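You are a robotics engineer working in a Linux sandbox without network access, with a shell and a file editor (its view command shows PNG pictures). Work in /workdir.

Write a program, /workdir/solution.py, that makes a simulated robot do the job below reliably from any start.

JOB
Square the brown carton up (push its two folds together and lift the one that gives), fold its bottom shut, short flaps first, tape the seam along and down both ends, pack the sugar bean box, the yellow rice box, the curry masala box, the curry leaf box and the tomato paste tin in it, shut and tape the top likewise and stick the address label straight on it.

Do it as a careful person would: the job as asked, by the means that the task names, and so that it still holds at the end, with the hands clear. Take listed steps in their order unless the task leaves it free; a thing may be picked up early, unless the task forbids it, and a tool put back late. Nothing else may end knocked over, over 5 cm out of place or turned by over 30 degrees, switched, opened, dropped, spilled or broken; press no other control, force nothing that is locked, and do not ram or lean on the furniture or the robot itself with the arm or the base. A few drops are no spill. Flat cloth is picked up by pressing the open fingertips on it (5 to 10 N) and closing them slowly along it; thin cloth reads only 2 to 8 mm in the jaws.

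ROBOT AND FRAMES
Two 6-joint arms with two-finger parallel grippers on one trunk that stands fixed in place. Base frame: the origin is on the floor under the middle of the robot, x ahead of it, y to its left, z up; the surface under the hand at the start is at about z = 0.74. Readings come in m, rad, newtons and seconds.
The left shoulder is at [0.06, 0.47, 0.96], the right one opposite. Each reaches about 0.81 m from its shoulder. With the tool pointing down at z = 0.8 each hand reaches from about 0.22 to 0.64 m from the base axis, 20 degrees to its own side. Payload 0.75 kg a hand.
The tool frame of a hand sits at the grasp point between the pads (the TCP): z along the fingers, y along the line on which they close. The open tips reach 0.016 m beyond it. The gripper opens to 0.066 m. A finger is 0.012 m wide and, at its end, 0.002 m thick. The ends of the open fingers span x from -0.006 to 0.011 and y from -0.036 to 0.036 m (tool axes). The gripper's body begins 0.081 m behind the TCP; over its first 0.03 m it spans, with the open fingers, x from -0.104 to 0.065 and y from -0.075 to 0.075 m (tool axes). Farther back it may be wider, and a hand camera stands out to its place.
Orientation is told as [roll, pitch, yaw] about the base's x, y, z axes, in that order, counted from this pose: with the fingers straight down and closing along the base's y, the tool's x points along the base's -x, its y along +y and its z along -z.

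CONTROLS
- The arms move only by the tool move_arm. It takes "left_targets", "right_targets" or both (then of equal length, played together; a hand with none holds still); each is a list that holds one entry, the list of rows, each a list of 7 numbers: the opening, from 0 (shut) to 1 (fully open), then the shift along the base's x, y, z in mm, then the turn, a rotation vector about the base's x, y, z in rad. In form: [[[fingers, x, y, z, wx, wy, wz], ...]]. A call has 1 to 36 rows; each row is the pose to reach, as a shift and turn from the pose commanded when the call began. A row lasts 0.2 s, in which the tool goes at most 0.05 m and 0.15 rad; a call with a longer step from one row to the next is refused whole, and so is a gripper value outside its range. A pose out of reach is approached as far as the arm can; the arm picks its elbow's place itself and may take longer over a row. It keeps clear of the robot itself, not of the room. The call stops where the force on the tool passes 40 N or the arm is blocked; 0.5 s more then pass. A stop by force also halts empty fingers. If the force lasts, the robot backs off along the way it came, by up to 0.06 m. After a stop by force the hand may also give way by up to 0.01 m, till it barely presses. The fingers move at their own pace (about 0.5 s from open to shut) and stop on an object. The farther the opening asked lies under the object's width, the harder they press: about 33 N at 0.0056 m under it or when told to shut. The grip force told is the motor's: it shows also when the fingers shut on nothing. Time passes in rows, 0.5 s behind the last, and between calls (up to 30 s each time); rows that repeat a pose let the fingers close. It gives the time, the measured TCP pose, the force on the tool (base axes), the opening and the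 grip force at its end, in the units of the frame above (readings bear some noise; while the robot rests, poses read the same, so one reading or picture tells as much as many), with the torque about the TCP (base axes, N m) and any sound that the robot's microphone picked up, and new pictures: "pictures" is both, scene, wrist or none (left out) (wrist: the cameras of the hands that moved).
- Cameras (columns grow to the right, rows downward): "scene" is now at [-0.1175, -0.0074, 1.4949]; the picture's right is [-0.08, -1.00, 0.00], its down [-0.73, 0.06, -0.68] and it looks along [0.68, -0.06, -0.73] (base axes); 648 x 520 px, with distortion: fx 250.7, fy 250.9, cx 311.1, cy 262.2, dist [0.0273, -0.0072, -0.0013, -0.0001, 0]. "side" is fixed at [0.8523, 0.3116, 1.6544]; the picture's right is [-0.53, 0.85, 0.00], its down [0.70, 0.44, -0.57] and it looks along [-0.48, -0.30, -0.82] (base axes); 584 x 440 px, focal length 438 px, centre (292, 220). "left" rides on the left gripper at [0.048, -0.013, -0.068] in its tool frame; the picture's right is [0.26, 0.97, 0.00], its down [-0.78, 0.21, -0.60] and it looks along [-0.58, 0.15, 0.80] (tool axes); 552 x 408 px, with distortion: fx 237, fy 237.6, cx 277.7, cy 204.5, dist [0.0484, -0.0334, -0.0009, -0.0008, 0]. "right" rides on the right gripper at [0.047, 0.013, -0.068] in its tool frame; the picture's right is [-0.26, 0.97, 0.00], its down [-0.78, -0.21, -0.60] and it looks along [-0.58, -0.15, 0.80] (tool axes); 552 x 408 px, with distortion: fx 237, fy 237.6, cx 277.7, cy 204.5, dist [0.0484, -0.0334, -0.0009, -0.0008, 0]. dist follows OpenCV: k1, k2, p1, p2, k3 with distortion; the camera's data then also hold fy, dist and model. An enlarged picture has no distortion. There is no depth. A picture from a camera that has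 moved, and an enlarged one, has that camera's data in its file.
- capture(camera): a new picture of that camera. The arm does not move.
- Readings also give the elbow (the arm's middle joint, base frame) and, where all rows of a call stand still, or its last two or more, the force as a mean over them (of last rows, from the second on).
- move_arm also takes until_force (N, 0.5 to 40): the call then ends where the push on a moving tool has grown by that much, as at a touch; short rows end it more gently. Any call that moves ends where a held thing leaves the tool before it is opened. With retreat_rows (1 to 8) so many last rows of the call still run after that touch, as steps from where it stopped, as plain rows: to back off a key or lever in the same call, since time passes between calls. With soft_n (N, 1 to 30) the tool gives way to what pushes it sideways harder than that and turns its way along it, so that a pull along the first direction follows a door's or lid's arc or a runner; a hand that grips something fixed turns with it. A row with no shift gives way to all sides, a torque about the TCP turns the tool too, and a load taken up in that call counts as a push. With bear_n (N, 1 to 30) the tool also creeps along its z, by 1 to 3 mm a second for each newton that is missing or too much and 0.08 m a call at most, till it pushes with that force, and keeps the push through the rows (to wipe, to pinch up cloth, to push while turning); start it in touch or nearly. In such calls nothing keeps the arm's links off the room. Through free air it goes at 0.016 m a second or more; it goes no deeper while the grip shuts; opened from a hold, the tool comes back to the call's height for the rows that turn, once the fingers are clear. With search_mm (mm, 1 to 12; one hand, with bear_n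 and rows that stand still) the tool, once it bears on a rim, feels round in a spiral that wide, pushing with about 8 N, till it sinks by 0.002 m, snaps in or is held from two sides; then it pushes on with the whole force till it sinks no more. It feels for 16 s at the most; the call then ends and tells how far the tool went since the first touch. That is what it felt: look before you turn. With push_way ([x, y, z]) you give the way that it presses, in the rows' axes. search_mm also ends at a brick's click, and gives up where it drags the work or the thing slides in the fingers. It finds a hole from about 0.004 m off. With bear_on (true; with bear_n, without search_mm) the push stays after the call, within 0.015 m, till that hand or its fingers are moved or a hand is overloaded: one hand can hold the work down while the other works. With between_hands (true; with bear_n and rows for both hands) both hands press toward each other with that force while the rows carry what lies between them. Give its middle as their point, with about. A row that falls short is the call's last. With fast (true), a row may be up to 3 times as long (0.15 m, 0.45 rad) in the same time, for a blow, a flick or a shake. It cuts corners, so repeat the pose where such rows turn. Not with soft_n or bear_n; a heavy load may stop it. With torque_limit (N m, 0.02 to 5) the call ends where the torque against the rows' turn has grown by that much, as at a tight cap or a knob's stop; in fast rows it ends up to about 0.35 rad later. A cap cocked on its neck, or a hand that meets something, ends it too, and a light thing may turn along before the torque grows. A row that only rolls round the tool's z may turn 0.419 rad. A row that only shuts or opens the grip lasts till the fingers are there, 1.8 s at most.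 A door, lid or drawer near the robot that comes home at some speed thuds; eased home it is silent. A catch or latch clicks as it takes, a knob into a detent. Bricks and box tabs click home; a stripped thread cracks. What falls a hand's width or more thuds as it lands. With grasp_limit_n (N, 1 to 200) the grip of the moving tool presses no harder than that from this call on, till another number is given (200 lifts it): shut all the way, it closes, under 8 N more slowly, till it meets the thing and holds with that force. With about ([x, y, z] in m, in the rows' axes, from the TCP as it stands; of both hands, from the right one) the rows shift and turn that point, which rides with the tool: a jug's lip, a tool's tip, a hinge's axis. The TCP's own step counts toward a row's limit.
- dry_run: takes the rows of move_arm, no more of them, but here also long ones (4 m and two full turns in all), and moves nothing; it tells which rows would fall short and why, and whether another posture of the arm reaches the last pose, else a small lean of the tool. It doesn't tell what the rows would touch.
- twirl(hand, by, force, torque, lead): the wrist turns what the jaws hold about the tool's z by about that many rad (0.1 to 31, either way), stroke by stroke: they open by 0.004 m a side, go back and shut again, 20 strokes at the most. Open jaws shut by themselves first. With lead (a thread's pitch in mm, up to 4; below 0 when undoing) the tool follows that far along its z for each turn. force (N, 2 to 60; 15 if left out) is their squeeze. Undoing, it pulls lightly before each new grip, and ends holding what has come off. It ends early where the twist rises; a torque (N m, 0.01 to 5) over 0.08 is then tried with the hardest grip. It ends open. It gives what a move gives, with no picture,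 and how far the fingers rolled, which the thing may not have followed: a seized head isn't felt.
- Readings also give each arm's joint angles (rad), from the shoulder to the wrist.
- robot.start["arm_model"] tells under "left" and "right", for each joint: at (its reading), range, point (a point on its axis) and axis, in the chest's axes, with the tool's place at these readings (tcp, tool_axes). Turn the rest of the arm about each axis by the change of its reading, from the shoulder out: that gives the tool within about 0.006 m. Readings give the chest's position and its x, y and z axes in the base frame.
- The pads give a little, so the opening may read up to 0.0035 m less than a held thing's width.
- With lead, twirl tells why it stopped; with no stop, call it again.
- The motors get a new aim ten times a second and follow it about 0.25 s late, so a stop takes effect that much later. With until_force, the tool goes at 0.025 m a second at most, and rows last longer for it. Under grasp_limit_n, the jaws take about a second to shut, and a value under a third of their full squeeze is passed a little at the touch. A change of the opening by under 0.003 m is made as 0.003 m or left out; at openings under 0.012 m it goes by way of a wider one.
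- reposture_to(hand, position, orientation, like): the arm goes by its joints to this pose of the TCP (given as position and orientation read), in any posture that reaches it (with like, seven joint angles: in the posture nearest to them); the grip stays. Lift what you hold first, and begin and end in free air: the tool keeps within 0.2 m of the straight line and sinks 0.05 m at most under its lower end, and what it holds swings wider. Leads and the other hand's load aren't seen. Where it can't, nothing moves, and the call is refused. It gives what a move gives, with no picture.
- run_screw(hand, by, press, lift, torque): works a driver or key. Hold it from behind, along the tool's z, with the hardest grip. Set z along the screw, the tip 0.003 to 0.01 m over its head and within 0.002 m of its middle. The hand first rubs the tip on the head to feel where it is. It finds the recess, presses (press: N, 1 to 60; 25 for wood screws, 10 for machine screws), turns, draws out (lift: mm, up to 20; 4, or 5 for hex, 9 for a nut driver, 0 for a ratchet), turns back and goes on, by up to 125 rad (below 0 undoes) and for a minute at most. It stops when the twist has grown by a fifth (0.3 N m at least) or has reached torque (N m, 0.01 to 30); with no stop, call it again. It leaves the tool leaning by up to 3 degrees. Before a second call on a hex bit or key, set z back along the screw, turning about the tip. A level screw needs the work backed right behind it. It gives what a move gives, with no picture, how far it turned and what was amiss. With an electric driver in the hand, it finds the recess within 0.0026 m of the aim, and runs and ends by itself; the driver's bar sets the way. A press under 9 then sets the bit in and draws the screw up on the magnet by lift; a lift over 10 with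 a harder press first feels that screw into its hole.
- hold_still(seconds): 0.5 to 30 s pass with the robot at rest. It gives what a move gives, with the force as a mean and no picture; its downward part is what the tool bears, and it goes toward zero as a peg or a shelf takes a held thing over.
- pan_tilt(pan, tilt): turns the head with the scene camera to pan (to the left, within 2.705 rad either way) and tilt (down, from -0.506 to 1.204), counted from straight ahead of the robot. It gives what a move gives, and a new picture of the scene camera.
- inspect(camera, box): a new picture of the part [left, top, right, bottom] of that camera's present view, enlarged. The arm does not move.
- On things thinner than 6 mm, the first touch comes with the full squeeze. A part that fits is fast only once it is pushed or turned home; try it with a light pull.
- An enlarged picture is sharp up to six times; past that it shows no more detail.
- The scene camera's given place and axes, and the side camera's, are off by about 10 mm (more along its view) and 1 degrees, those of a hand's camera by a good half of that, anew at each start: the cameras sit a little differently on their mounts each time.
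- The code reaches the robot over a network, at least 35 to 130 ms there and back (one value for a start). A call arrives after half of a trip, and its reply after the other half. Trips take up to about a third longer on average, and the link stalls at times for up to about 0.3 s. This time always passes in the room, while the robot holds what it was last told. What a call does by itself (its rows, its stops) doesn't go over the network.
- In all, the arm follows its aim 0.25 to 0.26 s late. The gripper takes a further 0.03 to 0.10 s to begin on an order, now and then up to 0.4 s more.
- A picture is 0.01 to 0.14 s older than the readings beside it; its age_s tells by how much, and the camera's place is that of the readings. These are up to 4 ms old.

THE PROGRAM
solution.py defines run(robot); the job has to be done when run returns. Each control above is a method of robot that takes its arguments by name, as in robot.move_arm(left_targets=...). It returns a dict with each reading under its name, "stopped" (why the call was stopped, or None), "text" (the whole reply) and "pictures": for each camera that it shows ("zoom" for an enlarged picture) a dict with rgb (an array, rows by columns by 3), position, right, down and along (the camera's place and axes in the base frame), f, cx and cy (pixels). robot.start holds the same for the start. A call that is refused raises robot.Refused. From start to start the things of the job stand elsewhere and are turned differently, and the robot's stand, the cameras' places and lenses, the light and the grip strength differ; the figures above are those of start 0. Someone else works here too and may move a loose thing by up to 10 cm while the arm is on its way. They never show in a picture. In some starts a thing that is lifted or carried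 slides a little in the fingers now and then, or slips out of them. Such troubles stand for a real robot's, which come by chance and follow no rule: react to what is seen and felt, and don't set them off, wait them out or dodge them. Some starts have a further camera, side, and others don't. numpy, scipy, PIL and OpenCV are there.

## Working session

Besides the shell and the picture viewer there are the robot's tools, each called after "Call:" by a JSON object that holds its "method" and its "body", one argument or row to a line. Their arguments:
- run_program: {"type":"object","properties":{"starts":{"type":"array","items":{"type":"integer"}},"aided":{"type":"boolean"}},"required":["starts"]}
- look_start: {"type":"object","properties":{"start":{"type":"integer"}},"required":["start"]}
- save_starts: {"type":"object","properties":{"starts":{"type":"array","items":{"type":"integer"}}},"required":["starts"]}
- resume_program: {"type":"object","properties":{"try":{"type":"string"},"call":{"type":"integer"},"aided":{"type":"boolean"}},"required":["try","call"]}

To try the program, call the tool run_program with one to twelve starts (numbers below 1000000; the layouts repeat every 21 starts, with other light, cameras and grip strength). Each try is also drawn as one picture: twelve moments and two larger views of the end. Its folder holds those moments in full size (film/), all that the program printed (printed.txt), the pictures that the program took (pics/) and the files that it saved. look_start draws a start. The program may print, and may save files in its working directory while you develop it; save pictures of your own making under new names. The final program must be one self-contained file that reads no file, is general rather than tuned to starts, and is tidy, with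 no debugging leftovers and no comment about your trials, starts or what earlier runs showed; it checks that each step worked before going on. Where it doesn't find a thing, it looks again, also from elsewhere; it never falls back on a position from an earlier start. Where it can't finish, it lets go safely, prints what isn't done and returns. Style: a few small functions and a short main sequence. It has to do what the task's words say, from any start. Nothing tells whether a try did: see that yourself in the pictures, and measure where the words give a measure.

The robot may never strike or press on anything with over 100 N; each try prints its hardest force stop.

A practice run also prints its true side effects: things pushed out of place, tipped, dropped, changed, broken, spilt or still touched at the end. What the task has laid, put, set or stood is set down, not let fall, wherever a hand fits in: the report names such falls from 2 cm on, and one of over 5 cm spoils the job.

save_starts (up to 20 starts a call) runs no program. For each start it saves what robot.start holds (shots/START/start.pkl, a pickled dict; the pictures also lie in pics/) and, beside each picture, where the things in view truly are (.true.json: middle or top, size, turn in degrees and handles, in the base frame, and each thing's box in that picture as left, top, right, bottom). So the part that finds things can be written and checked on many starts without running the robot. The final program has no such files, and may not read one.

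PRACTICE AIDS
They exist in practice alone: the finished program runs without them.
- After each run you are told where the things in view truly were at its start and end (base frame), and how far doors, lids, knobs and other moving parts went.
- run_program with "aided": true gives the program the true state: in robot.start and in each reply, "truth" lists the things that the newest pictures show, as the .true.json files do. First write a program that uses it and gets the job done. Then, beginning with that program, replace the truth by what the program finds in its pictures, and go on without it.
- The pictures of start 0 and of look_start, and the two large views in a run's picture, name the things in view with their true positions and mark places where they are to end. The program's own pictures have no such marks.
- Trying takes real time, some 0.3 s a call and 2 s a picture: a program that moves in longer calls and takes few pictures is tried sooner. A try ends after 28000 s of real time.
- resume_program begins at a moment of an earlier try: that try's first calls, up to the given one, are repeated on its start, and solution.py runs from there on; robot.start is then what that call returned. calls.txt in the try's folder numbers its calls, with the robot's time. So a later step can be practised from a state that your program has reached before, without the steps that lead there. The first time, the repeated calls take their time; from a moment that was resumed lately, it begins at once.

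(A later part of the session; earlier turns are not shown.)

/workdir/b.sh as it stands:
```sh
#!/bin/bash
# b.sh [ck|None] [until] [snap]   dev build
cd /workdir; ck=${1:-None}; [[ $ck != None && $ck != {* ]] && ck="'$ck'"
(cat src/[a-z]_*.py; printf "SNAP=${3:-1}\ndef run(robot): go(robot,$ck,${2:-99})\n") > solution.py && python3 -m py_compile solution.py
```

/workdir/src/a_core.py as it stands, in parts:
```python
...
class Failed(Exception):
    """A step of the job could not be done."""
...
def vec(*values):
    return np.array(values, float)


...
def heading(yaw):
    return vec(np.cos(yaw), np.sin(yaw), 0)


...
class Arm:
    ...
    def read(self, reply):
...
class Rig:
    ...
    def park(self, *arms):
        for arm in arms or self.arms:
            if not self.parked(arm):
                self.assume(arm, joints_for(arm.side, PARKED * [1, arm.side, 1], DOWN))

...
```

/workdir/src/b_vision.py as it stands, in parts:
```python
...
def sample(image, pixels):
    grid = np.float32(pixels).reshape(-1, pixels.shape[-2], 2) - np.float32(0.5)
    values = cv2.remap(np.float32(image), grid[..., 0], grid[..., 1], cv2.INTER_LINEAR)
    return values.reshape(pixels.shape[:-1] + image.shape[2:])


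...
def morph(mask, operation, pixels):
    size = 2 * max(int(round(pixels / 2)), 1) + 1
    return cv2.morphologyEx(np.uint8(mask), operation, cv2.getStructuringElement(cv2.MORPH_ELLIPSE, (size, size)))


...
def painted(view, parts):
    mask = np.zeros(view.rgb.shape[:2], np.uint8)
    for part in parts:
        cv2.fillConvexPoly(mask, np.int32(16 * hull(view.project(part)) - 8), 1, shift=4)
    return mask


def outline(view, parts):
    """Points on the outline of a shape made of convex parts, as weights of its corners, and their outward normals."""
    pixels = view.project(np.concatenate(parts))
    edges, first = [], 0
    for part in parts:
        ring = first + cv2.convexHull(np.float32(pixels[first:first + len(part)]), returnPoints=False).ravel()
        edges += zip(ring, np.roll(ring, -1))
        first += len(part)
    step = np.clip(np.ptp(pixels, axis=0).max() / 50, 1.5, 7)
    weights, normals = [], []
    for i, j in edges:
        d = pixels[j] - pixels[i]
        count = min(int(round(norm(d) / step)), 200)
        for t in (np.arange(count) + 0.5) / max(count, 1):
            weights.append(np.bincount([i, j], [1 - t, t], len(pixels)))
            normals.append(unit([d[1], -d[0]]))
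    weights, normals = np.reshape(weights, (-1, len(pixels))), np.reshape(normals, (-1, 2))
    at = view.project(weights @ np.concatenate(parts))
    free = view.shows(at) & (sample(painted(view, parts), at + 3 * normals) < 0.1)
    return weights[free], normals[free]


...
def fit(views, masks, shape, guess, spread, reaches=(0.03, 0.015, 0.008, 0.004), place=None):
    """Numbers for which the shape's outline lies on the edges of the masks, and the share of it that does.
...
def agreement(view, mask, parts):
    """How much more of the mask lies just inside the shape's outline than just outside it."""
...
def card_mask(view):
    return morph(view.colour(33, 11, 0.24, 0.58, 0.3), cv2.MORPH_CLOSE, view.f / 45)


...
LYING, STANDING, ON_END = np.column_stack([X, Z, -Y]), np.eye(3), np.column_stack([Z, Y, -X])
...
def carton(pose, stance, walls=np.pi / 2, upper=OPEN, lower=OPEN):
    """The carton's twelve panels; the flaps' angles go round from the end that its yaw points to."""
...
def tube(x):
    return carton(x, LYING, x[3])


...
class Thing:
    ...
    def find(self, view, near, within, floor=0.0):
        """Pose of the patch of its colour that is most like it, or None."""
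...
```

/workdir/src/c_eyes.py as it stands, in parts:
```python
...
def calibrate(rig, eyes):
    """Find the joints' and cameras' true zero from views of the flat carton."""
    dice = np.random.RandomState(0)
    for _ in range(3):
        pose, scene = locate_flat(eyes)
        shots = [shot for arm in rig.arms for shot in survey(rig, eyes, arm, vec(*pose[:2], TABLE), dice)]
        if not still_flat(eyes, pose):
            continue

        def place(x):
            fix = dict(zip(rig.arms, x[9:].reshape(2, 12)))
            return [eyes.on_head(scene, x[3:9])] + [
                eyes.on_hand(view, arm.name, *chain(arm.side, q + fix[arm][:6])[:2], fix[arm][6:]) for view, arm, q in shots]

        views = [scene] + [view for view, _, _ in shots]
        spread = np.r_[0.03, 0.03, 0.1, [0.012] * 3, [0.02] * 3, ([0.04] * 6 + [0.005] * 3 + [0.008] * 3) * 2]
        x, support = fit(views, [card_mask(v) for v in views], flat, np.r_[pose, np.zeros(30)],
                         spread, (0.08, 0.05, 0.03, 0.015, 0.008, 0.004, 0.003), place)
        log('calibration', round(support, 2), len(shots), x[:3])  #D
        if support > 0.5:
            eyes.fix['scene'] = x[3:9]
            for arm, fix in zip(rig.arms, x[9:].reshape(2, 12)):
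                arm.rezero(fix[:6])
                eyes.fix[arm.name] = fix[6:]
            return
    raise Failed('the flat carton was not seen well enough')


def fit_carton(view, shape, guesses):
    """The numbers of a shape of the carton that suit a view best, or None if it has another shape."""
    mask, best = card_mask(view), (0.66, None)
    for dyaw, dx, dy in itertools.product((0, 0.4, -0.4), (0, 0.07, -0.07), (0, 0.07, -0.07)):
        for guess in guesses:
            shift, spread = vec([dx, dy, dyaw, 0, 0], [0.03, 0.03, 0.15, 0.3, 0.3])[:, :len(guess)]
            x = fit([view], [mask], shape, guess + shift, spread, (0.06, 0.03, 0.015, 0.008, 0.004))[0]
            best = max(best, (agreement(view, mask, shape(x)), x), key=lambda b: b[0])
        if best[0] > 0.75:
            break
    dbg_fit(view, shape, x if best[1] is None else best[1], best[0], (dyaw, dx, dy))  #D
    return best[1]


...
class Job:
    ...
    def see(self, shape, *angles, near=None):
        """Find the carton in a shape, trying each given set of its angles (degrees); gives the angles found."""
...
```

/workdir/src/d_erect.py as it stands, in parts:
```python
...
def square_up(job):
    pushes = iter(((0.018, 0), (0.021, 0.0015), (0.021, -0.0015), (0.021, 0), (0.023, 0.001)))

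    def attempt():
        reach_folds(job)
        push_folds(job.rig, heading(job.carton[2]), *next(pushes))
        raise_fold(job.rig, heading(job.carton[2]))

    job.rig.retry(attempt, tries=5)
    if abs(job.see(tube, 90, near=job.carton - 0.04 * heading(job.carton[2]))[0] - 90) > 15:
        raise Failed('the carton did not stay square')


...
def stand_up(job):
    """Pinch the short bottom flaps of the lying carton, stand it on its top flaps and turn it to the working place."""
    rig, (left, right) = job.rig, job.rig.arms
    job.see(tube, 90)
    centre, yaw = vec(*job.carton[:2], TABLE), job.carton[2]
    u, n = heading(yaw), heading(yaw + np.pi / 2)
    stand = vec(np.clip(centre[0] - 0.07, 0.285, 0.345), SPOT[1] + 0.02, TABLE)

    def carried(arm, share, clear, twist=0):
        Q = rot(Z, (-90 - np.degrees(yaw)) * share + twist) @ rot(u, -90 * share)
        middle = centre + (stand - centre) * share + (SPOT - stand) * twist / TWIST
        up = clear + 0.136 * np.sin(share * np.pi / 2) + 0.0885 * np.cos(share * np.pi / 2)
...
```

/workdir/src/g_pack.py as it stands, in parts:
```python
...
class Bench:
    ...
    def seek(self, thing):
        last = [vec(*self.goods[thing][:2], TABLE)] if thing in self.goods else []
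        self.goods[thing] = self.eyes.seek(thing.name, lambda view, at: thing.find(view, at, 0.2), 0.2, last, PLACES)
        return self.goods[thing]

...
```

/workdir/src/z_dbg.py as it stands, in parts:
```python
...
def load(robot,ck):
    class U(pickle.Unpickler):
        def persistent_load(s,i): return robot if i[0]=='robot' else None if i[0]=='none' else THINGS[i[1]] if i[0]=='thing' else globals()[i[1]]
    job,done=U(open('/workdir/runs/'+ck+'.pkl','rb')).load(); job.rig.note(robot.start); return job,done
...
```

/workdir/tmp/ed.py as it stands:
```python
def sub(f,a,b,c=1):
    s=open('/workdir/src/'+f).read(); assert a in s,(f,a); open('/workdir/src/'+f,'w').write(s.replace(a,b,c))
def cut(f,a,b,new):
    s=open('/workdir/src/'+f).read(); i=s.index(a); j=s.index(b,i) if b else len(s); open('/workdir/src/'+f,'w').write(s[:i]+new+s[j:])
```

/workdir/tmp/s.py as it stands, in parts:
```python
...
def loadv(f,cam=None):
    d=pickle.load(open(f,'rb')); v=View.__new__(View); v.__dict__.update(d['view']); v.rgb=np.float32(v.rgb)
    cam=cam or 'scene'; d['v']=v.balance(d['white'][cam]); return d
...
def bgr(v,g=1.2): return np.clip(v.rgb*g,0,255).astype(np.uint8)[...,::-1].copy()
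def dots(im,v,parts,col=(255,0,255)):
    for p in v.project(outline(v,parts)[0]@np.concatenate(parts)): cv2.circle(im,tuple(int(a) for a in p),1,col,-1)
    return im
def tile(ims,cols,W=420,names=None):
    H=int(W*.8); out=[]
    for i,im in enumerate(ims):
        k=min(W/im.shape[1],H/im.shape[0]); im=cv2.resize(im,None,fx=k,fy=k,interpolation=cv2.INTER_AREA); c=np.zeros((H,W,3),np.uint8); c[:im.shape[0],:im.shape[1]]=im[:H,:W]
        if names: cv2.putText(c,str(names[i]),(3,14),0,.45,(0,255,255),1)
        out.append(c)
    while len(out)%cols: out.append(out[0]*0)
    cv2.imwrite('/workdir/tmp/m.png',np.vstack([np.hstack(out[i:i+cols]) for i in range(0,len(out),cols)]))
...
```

View /workdir/tmp/m.png

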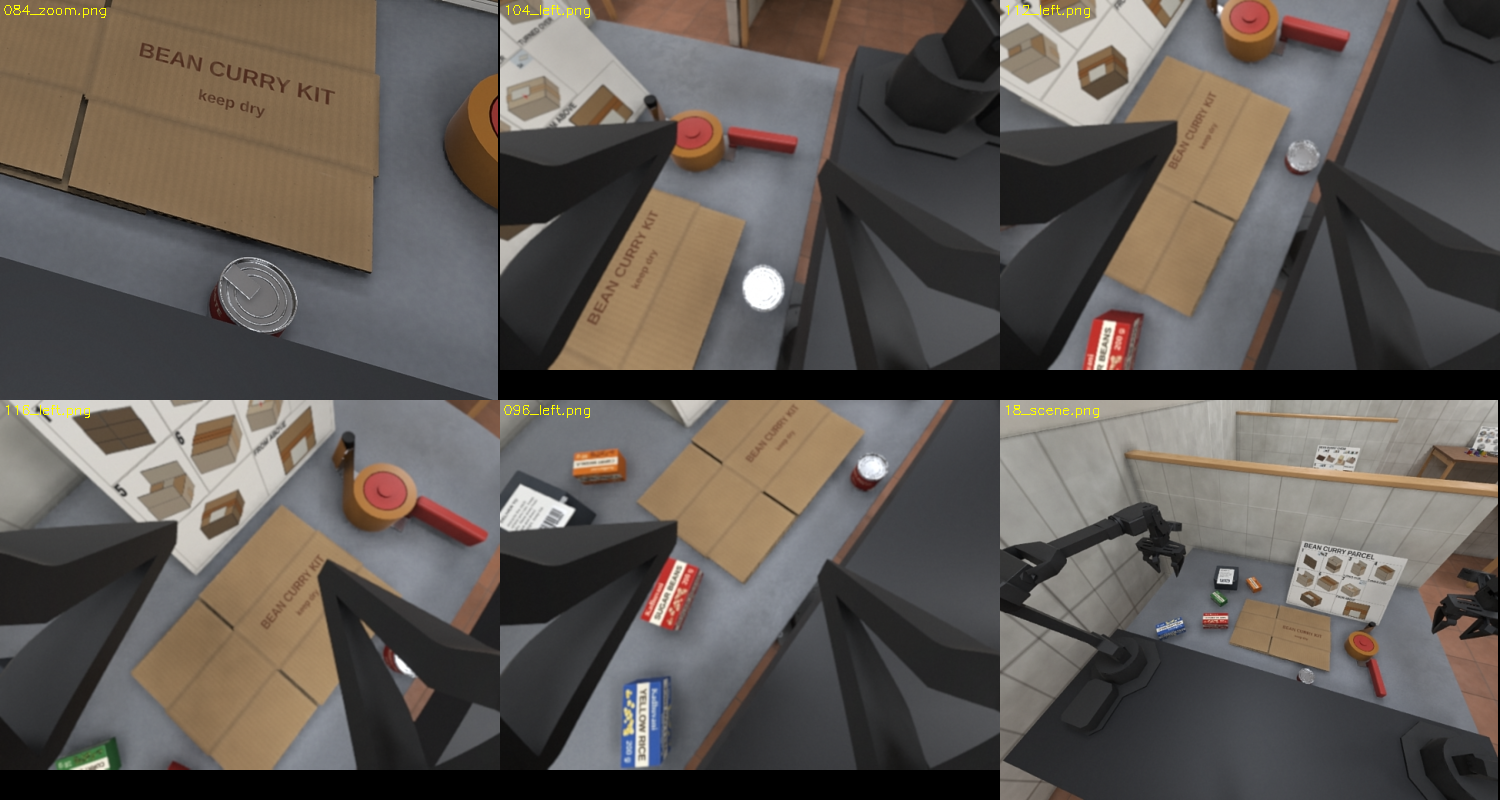

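```bash
cd /workdir; cat runs/07[0-4]_*/log.txt | grep "^see" | awk '{s=$0; sub(/.*\] /,"",s); split(s,a," "); print $2,a[1]}' | sort | awk '{v[$1]=v[$1]" "$2} END{for(k in v) print k, v[k]}'; grep -B3 -A3 "see tube" runs/074_start1[34]/log.txt | cut -c1-150; ls runs/074_start1[34]/v*box.pkl
```

```text
upturned  0.66 0.66 0.8 0.8 0.8 0.8 0.81 0.81 0.81 0.82 0.82 0.83 0.83 0.85 0.85 0.85 0.85 0.85 0.86 0.86 0.87 0.87 0.87 0.87 0.88 0.88 0.88 0.88 0.88 0.89 0.89 0.89 0.89 0.89 0.89 0.9 0.9 0.9 0.9 0.91 0.91 0.91 0.92 0.92 0.92 0.92 0.92 0.93 0.93 0.93 0.93 0.93 0.94 0.94 0.94 0.94 0.94 0.94 0.95 0.95 0.95 0.95 0.96 0.96 0.96 0.97 0.97 0.97 0.98 0.98 0.99 0.99 0.99
opened  0.69 0.83 0.83 0.83 0.85 0.88 0.88 0.88 0.88 0.88 0.88 0.88 0.88 0.89 0.89 0.89 0.89 0.89 0.89 0.89 0.89 0.89 0.89 0.89 0.9 0.9 0.9 0.9 0.9 0.9 0.9 0.9 0.9 0.9 0.9 0.9 0.9 0.9 0.9 0.9 0.91 0.91 0.91 0.91 0.91 0.91 0.93 0.93 0.93 0.93 0.93 0.93 0.93 0.93 0.94 0.94 0.94 0.95 0.95 0.95
on_end  0.84 0.86 0.87 0.87 0.87 0.88 0.89 0.9 0.93
closing  0.85 0.85 0.86 0.87 0.87 0.93 0.93 0.93 0.93 0.94 0.94 0.94 0.94 0.94 0.94 0.94 0.94 0.94 0.94 0.94 0.94 0.94 0.94 0.94 0.94 0.94 0.94 0.94 0.94 0.94 0.95 0.95 0.95 0.95 0.95 0.95
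tube  0.77 0.79 0.81 0.83 0.85 0.85 0.88 0.88 0.89 0.89 0.9 0.9 0.91 0.91 0.93 0.93 0.94 0.95 0.95 0.95 0.95 0.96 0.99 0.99
runs/074_start13/log.txt-[102]  fbf=0 kbf=0 ktf=0 kw=88 lbf=0 ltf=0 lw=92 rbf=-0 ([0.381, -0.082, 0.751], -88.0, 5)
runs/074_start13/log.txt-[105] 135 r p[ 0.363 -0.099  0.874] dp[2 0 6] dR[ 0.5 -0.4 -0.1] f[-5 -7  5] w0.0 q[0.8 0.4 1.7 0.3 0.9 2.2]
runs/074_start13/log.txt-[105]  fbf=0 ftf=0 kbf=0 ktf=0 kw=45 lbf=0 lw=135 rbf=-0 ([0.383, -0.079, 0.742], -88.0, 0)
runs/074_start13/log.txt:see tube [ 0.391  -0.0876] [-88.1 105.2] 0.79 
runs/074_start13/log.txt-[110]  kbf=0 ktf=0 kw=87 lw=93 rbf=-0 rtf=-0 rw=93 ([0.383, -0.076, 0.742], -88.0, 0)
runs/074_start13/log.txt-[110] TROUBLE the carton did not stay square square_up:1075
runs/074_start13/log.txt-[110]  l p[0.33  0.42  1.047] dp[ 0  0 -3] dR[0.1 0.5 0.2] f[2 0 0] w0.0 q[ 0.2 -0.3  1.9 -0.   1.5  0.2]
--
runs/074_start14/log.txt-[93]  fbf=0 kbf=0 kw=88 lbf=0 ltf=0 lw=92 rbf=-0 rw=92 ([0.431, 0.07, 0.753], -89.0, 5)
runs/074_start14/log.txt-[96] 135 r p[0.415 0.05  0.881] dp[ 1  1 10] dR[ 0.4 -0.3  0. ] f[ -8 -12   4] w0.0 q[0.9 1.  0.6 0.2 1.3 2.5]
runs/074_start14/log.txt-[96]  fbf=0 ftf=0 kbf=0 ktf=0 kw=45 lw=135 rbf=-0 rw=135 ([0.433, 0.067, 0.742], -89.0, 0)
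runs/074_start14/log.txt:see tube [0.4395 0.0914] [-88.6  74.6] 0.77 
runs/074_start14/log.txt-[101]  kbf=0 ktf=0 kw=87 lbf=-0 ltf=-0 lw=93 ([0.431, 0.063, 0.742], -89.0, 0)
runs/074_start14/log.txt-[101] TROUBLE the carton did not stay square square_up:1075
runs/074_start14/log.txt-[101]  l p[0.331 0.42  1.047] dp[ 1  0 -3] dR[0.  0.5 0. ] f[ 1  0 -1] w0.0 q[ 0.2 -0.3  1.9  0.   1.5  0.2]
runs/074_start13/v110_box.pkl
runs/074_start14/v101_box.pkl
```

```bash
cd /workdir; cat > tmp/t1.py <<'E'
exec(open('/workdir/tmp/s.py').read())
ims=[];names=[]
for f in sorted(glob.glob('runs/07[04]_*/v*box.pkl')):
    d=pickle.load(open(f,'rb'))
    if d['shape']!='tube': continue
    d=loadv(f); v=d['v']; mask=card_mask(v); t=[t for t in d['truth'] if t['name']=='brown carton']
    out=[]
    for name,sp,reach in (('old',.3,(0.06,0.03,0.015,0.008,0.004)),('tight',.1,(0.06,0.03,0.015,0.008,0.004)),('t2',.05,(0.06,0.03,0.015,0.008,0.004))):
        r=[]
        for dy in (-.03,-.015,0,.015,.03):
            g=np.r_[t[0]['centre'][0],t[0]['centre'][1]+dy,np.radians(t[0]['yaw']),np.pi/2]
            x=fit([v],[mask],tube,g,vec(.03,.03,.15,sp),reach)[0]
            r.append(f"{np.degrees(x[3]):.0f}/{(x[1]-t[0]['centre'][1])*1000:.0f}/{agreement(v,mask,tube(x)):.2f}")
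        out.append(' '.join(r))
    if 'start13' in f or 'start14' in f or 'start8' in f:
        ims.append(dots(bgr(v),v,tube(d['x']))); names.append(f[5:])
    print(f[9:22],' | '.join(out))
tile(ims,2,600,names)
E
python3 tmp/t1.py
```

```text
start1/v103_b 96/-2/0.89 97/-2/0.89 97/-2/0.89 77/25/0.75 77/26/0.75 | 97/-3/0.88 96/-3/0.89 98/-5/0.85 96/-2/0.89 81/19/0.78 | 91/5/0.88 91/6/0.88 91/5/0.88 91/6/0.88 90/7/0.88
start1/v104_b 97/-2/0.89 97/-2/0.89 97/-2/0.89 80/21/0.77 80/22/0.77 | 97/-2/0.89 96/-3/0.89 97/-2/0.89 98/-4/0.86 81/20/0.78 | 91/6/0.88 91/5/0.89 90/7/0.88 91/6/0.88 90/7/0.87
start2/v103_b 93/6/0.99 93/6/0.99 93/6/0.99 93/6/0.99 93/6/0.99 | 93/6/0.99 93/6/0.99 93/6/0.99 93/6/0.99 93/6/0.99 | 93/6/0.99 93/6/0.99 93/6/0.99 93/6/0.99 90/10/0.99
start2/v104_b 93/6/0.99 93/6/0.99 93/6/0.99 93/6/0.99 93/6/0.99 | 93/6/0.99 93/6/0.99 93/6/0.99 93/6/0.99 93/6/0.99 | 93/6/0.99 93/6/0.99 93/6/0.99 93/6/0.99 93/6/0.99
start4/v104_b 93/6/0.97 93/6/0.97 93/6/0.97 93/6/0.97 93/6/0.97 | 93/6/0.97 93/6/0.97 93/6/0.97 93/6/0.97 93/6/0.97 | 93/6/0.97 93/6/0.97 93/6/0.97 93/6/0.97 93/6/0.97
start4/v105_b 93/6/0.96 93/6/0.96 93/6/0.96 93/6/0.96 93/6/0.96 | 93/6/0.96 93/6/0.96 93/6/0.96 93/6/0.96 93/6/0.96 | 93/6/0.96 93/6/0.96 93/6/0.96 93/6/0.96 93/6/0.96
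start5/v102_b 93/9/0.90 93/9/0.90 93/9/0.90 93/10/0.90 93/10/0.90 | 93/10/0.90 93/9/0.90 93/10/0.90 93/10/0.90 93/10/0.90 | 92/10/0.90 92/10/0.90 92/10/0.90 92/10/0.90 92/10/0.90
start5/v103_b 93/9/0.90 93/9/0.90 93/9/0.90 93/9/0.90 92/9/0.90 | 93/9/0.90 92/9/0.90 93/9/0.90 93/9/0.90 93/9/0.90 | 92/9/0.90 92/9/0.90 92/9/0.90 92/9/0.90 92/10/0.90
start6/v106_b 93/5/0.95 93/5/0.95 93/5/0.95 93/5/0.95 93/5/0.95 | 93/5/0.95 93/5/0.95 93/5/0.95 93/5/0.95 93/5/0.95 | 93/6/0.95 93/6/0.95 93/6/0.95 93/6/0.95 93/6/0.95
start6/v107_b 93/5/0.96 93/5/0.96 93/5/0.96 93/5/0.96 93/5/0.96 | 93/5/0.96 93/5/0.96 93/5/0.96 93/6/0.96 93/5/0.96 | 93/6/0.96 93/6/0.96 93/6/0.96 93/6/0.96 93/6/0.96
start0/v218_b 93/9/0.85 93/9/0.85 93/9/0.85 93/9/0.85 93/9/0.85 | 93/9/0.85 93/9/0.85 93/9/0.85 93/9/0.85 93/9/0.85 | 92/9/0.85 92/10/0.85 92/10/0.85 92/10/0.85 92/9/0.85
start0/v219_b 93/9/0.85 93/9/0.85 103/-6/0.78 93/9/0.85 93/9/0.85 | 93/9/0.85 93/9/0.85 93/9/0.85 93/9/0.85 92/9/0.85 | 92/9/0.85 91/10/0.85 92/10/0.85 92/9/0.85 92/10/0.85
start11/v100_ 99/-8/0.91 99/-8/0.91 99/-8/0.91 76/25/0.80 76/25/0.80 | 99/-8/0.91 99/-8/0.91 99/-8/0.90 79/20/0.83 78/22/0.82 | 92/2/0.94 92/3/0.94 91/4/0.93 90/6/0.93 89/7/0.92
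start11/v101_ 99/-8/0.91 99/-8/0.91 99/-8/0.91 76/25/0.80 76/25/0.80 | 93/1/0.94 93/1/0.94 93/1/0.94 100/-10/0.87 94/0/0.94 | 92/2/0.94 92/3/0.94 91/3/0.94 91/4/0.93 89/6/0.93
start12/v104_ 93/4/0.94 103/-9/0.88 103/-9/0.88 89/10/0.92 93/5/0.94 | 93/4/0.94 93/5/0.94 93/5/0.94 93/5/0.94 93/5/0.94 | 92/5/0.94 93/5/0.94 93/5/0.94 93/5/0.94 93/5/0.94
start12/v105_ 94/3/0.95 93/4/0.94 93/4/0.95 94/4/0.95 93/4/0.95 | 93/5/0.94 93/4/0.95 93/4/0.95 93/4/0.95 93/4/0.94 | 93/5/0.94 93/5/0.94 93/5/0.94 93/4/0.94 93/5/0.94
start13/v110_ 106/-12/0.79 105/-12/0.79 105/-12/0.79 79/27/0.66 84/20/0.81 | 103/-8/0.80 103/-8/0.80 91/10/0.86 90/12/0.85 85/17/0.83 | 91/10/0.86 91/10/0.86 90/11/0.85 90/11/0.86 90/11/0.85
start14/v101_ 98/-5/0.91 98/-5/0.91 75/28/0.77 75/28/0.77 75/28/0.77 | 96/-4/0.92 103/-12/0.74 99/-6/0.90 78/24/0.80 76/26/0.79 | 92/3/0.92 92/4/0.92 91/5/0.92 91/6/0.92 90/7/0.91
start3/v100_b 104/-15/0.88 104/-15/0.88 104/-15/0.88 80/19/0.89 81/18/0.89 | 104/-15/0.88 105/-16/0.88 105/-16/0.88 94/0/0.90 81/19/0.90 | 92/3/0.89 92/3/0.89 88/8/0.89 91/4/0.89 91/5/0.90
start3/v101_b 104/-15/0.88 104/-15/0.88 104/-15/0.88 105/-16/0.87 81/18/0.90 | 93/1/0.90 104/-14/0.88 104/-14/0.88 87/10/0.89 92/3/0.89 | 91/5/0.89 91/4/0.89 91/5/0.89 90/5/0.89 89/7/0.89
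start8/v100_b 93/7/0.95 93/7/0.95 92/7/0.95 92/7/0.95 92/7/0.95 | 93/7/0.95 92/7/0.95 92/7/0.95 93/7/0.95 93/7/0.95 | 92/7/0.95 93/7/0.95 92/7/0.95 92/7/0.95 92/7/0.95
start8/v101_b 100/-4/0.89 93/7/0.95 93/7/0.95 93/7/0.95 93/7/0.95 | 93/7/0.95 93/7/0.95 93/7/0.95 93/7/0.95 93/7/0.95 | 92/7/0.95 92/7/0.95 92/7/0.95 92/7/0.95 92/8/0.95
start9/v208_b 100/-6/0.83 100/-6/0.83 100/-6/0.83 99/-5/0.84 76/28/0.66 | 96/-0/0.87 94/3/0.87 93/4/0.87 93/4/0.87 93/5/0.87 | 92/5/0.87 92/5/0.87 92/5/0.87 92/5/0.87 92/5/0.87
start9/v209_b 100/-6/0.81 100/-6/0.81 100/-6/0.81 76/28/0.65 75/28/0.65 | 99/-6/0.81 99/-4/0.83 98/-4/0.83 94/3/0.85 93/4/0.85 | 92/5/0.84 92/6/0.84 91/7/0.84 91/7/0.84 90/8/0.84
```

View /workdir/tmp/m.png

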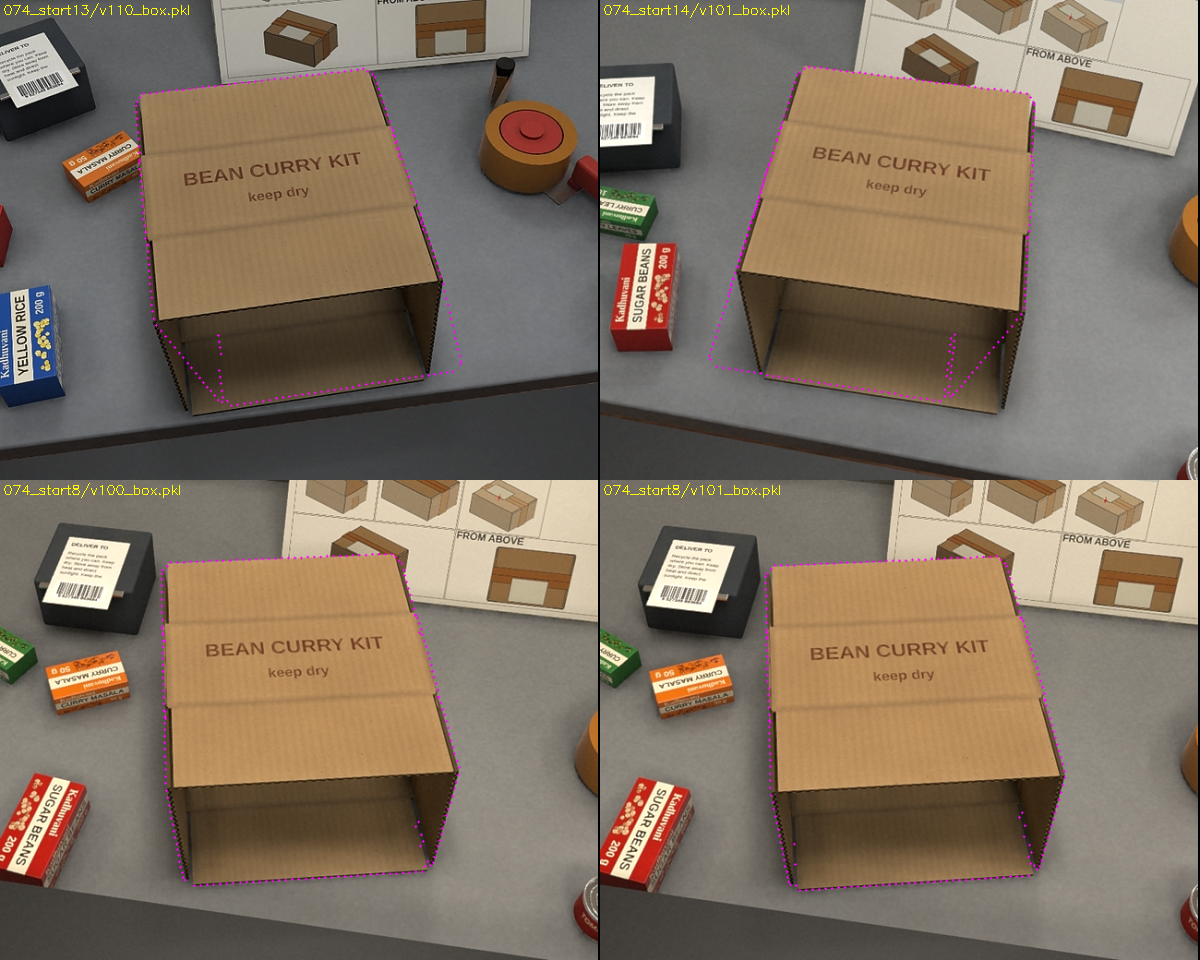

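```bash
cd /workdir; python3 - <<'E'
exec(open('tmp/ed.py').read())
sub('b_vision.py',"(sample(painted(view, parts), at + 3 * normals) < 0.1)","(sample(morph(painted(view, parts), cv2.MORPH_CLOSE, view.f / 45), at + 3 * normals) < 0.1)")
sub('c_eyes.py',"                eyes.fix[arm.name] = fix[6:]\n            return","                eyes.fix[arm.name] = fix[6:]\n            return rig.park()")
sub('g_pack.py',"thing.find(view, at, 0.2), 0.2, last","thing.find(view, at, 0.3), 0.2, last")
E
sed -i "s/for name,sp,reach in .*/for name,sp,reach in (('old',.3,(0.06,0.03,0.015,0.008,0.004)),('tight',.1,(0.06,0.03,0.015,0.008,0.004))):/" tmp/t1.py; time python3 tmp/t1.py
```

```text
start1/v103_b 96/-2/0.89 97/-2/0.89 96/-2/0.89 77/25/0.75 77/25/0.75 | 96/-2/0.89 96/-3/0.89 97/-2/0.89 97/-3/0.89 81/19/0.78
start1/v104_b 97/-2/0.89 97/-2/0.89 97/-2/0.89 80/21/0.77 80/22/0.77 | 97/-2/0.89 96/-3/0.89 97/-2/0.89 98/-4/0.86 81/20/0.78
start2/v103_b 93/6/0.99 93/6/0.99 93/6/0.99 93/6/0.99 93/6/0.99 | 93/6/0.99 93/6/0.99 93/6/0.99 93/6/0.99 93/6/0.99
start2/v104_b 93/6/0.99 93/6/0.99 93/6/0.99 93/6/0.99 93/6/0.99 | 93/6/0.99 93/6/0.99 93/6/0.99 93/6/0.99 93/6/0.99
start4/v104_b 93/6/0.97 93/6/0.97 93/6/0.97 93/6/0.97 93/6/0.97 | 93/6/0.97 93/6/0.97 93/6/0.97 93/6/0.97 93/6/0.97
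start4/v105_b 93/6/0.96 93/6/0.96 93/6/0.96 93/6/0.96 93/6/0.96 | 93/6/0.96 93/6/0.96 93/6/0.96 93/6/0.96 93/6/0.96
start5/v102_b 93/9/0.90 93/9/0.90 93/9/0.90 93/9/0.90 93/10/0.90 | 93/10/0.90 93/10/0.90 93/10/0.90 93/10/0.90 93/10/0.90
start5/v103_b 93/9/0.90 93/9/0.90 93/9/0.90 93/9/0.90 92/9/0.90 | 92/9/0.90 92/9/0.90 92/9/0.90 92/9/0.90 93/9/0.90
start6/v106_b 93/5/0.95 93/5/0.95 93/6/0.95 93/5/0.95 93/6/0.95 | 93/6/0.95 93/6/0.95 93/6/0.95 93/6/0.95 93/5/0.95
start6/v107_b 93/5/0.96 93/5/0.96 93/5/0.96 93/5/0.96 93/5/0.96 | 93/6/0.96 92/6/0.96 93/6/0.96 92/6/0.96 92/6/0.96
start0/v218_b 93/9/0.85 93/9/0.85 93/9/0.85 93/9/0.85 93/9/0.85 | 93/9/0.85 93/9/0.85 93/9/0.85 93/9/0.85 93/9/0.85
start0/v219_b 93/9/0.85 93/9/0.85 93/9/0.85 93/9/0.85 92/9/0.85 | 93/9/0.85 93/9/0.85 93/9/0.85 92/10/0.85 92/9/0.85
start11/v100_ 99/-8/0.91 99/-8/0.91 99/-8/0.91 76/25/0.80 76/25/0.80 | 99/-8/0.91 99/-8/0.91 99/-8/0.90 79/20/0.83 78/22/0.82
start11/v101_ 99/-8/0.91 99/-8/0.91 99/-8/0.91 76/25/0.80 76/25/0.80 | 99/-8/0.91 101/-10/0.87 99/-7/0.91 100/-10/0.87 94/0/0.94
start12/v104_ 103/-10/0.88 93/5/0.94 93/4/0.94 93/4/0.94 93/4/0.94 | 93/5/0.94 93/5/0.94 93/5/0.94 93/5/0.94 93/5/0.94
start12/v105_ 93/4/0.95 94/4/0.95 94/3/0.95 94/3/0.95 94/4/0.95 | 93/4/0.95 94/3/0.95 93/4/0.94 93/4/0.95 93/4/0.94
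start13/v110_ 105/-12/0.79 86/17/0.83 85/17/0.83 85/18/0.83 85/18/0.83 | 103/-7/0.80 102/-7/0.80 80/25/0.68 85/17/0.83 85/18/0.83
start14/v101_ 98/-5/0.91 98/-5/0.91 75/28/0.77 75/28/0.77 75/28/0.77 | 96/-4/0.92 98/-6/0.91 99/-6/0.90 77/24/0.80 76/25/0.79
start3/v100_b 104/-15/0.88 104/-15/0.88 81/18/0.90 81/18/0.90 66/37/0.68 | 104/-15/0.88 105/-16/0.88 104/-14/0.88 81/18/0.90 81/19/0.90
start3/v101_b 104/-15/0.88 104/-15/0.88 81/18/0.90 81/18/0.90 68/35/0.67 | 104/-15/0.88 103/-13/0.89 100/-8/0.89 91/4/0.89 79/21/0.86
start8/v100_b 93/7/0.95 92/7/0.95 93/7/0.95 92/7/0.95 93/7/0.95 | 93/7/0.95 92/7/0.95 92/7/0.95 92/7/0.95 93/7/0.95
start8/v101_b 93/7/0.95 93/7/0.95 93/7/0.95 93/7/0.95 93/7/0.95 | 93/7/0.95 93/7/0.95 93/7/0.95 93/7/0.95 93/7/0.95
start9/v208_b 100/-6/0.83 100/-6/0.82 100/-6/0.83 99/-5/0.84 76/28/0.66 | 96/-0/0.87 93/4/0.87 93/4/0.87 93/4/0.87 93/5/0.87
start9/v209_b 100/-6/0.81 100/-6/0.81 75/28/0.65 76/28/0.65 75/28/0.65 | 99/-6/0.81 99/-4/0.83 98/-4/0.83 98/-3/0.84 93/4/0.85
real	0m28.927s
user	0m28.633s
sys	0m0.302s
```

```bash
cd /workdir; python3 - <<'E'
exec(open('tmp/ed.py').read())
sub('b_vision.py',"(sample(morph(painted(view, parts), cv2.MORPH_CLOSE, view.f / 45), at + 3 * normals) < 0.1)","(sample(painted(view, parts), at + 3 * normals) < 0.1)")
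sub('b_vision.py',"    return carton(x, LYING, x[3])","    return carton(x, LYING)")
sub('d_erect.py',"""    if abs(job.see(tube, 90, near=job.carton - 0.04 * heading(job.carton[2]))[0] - 90) > 15:
        raise Failed('the carton did not stay square')
""","""    job.see(tube, near=job.carton - 0.04 * heading(job.carton[2]))
""")
sub('d_erect.py',"job.see(tube, 90)","job.see(tube)")
sub('c_eyes.py',"if best[0] > 0.75:","if best[0] > 0.79:")
E
./b.sh None 0 0
```

```text
(no output)
```

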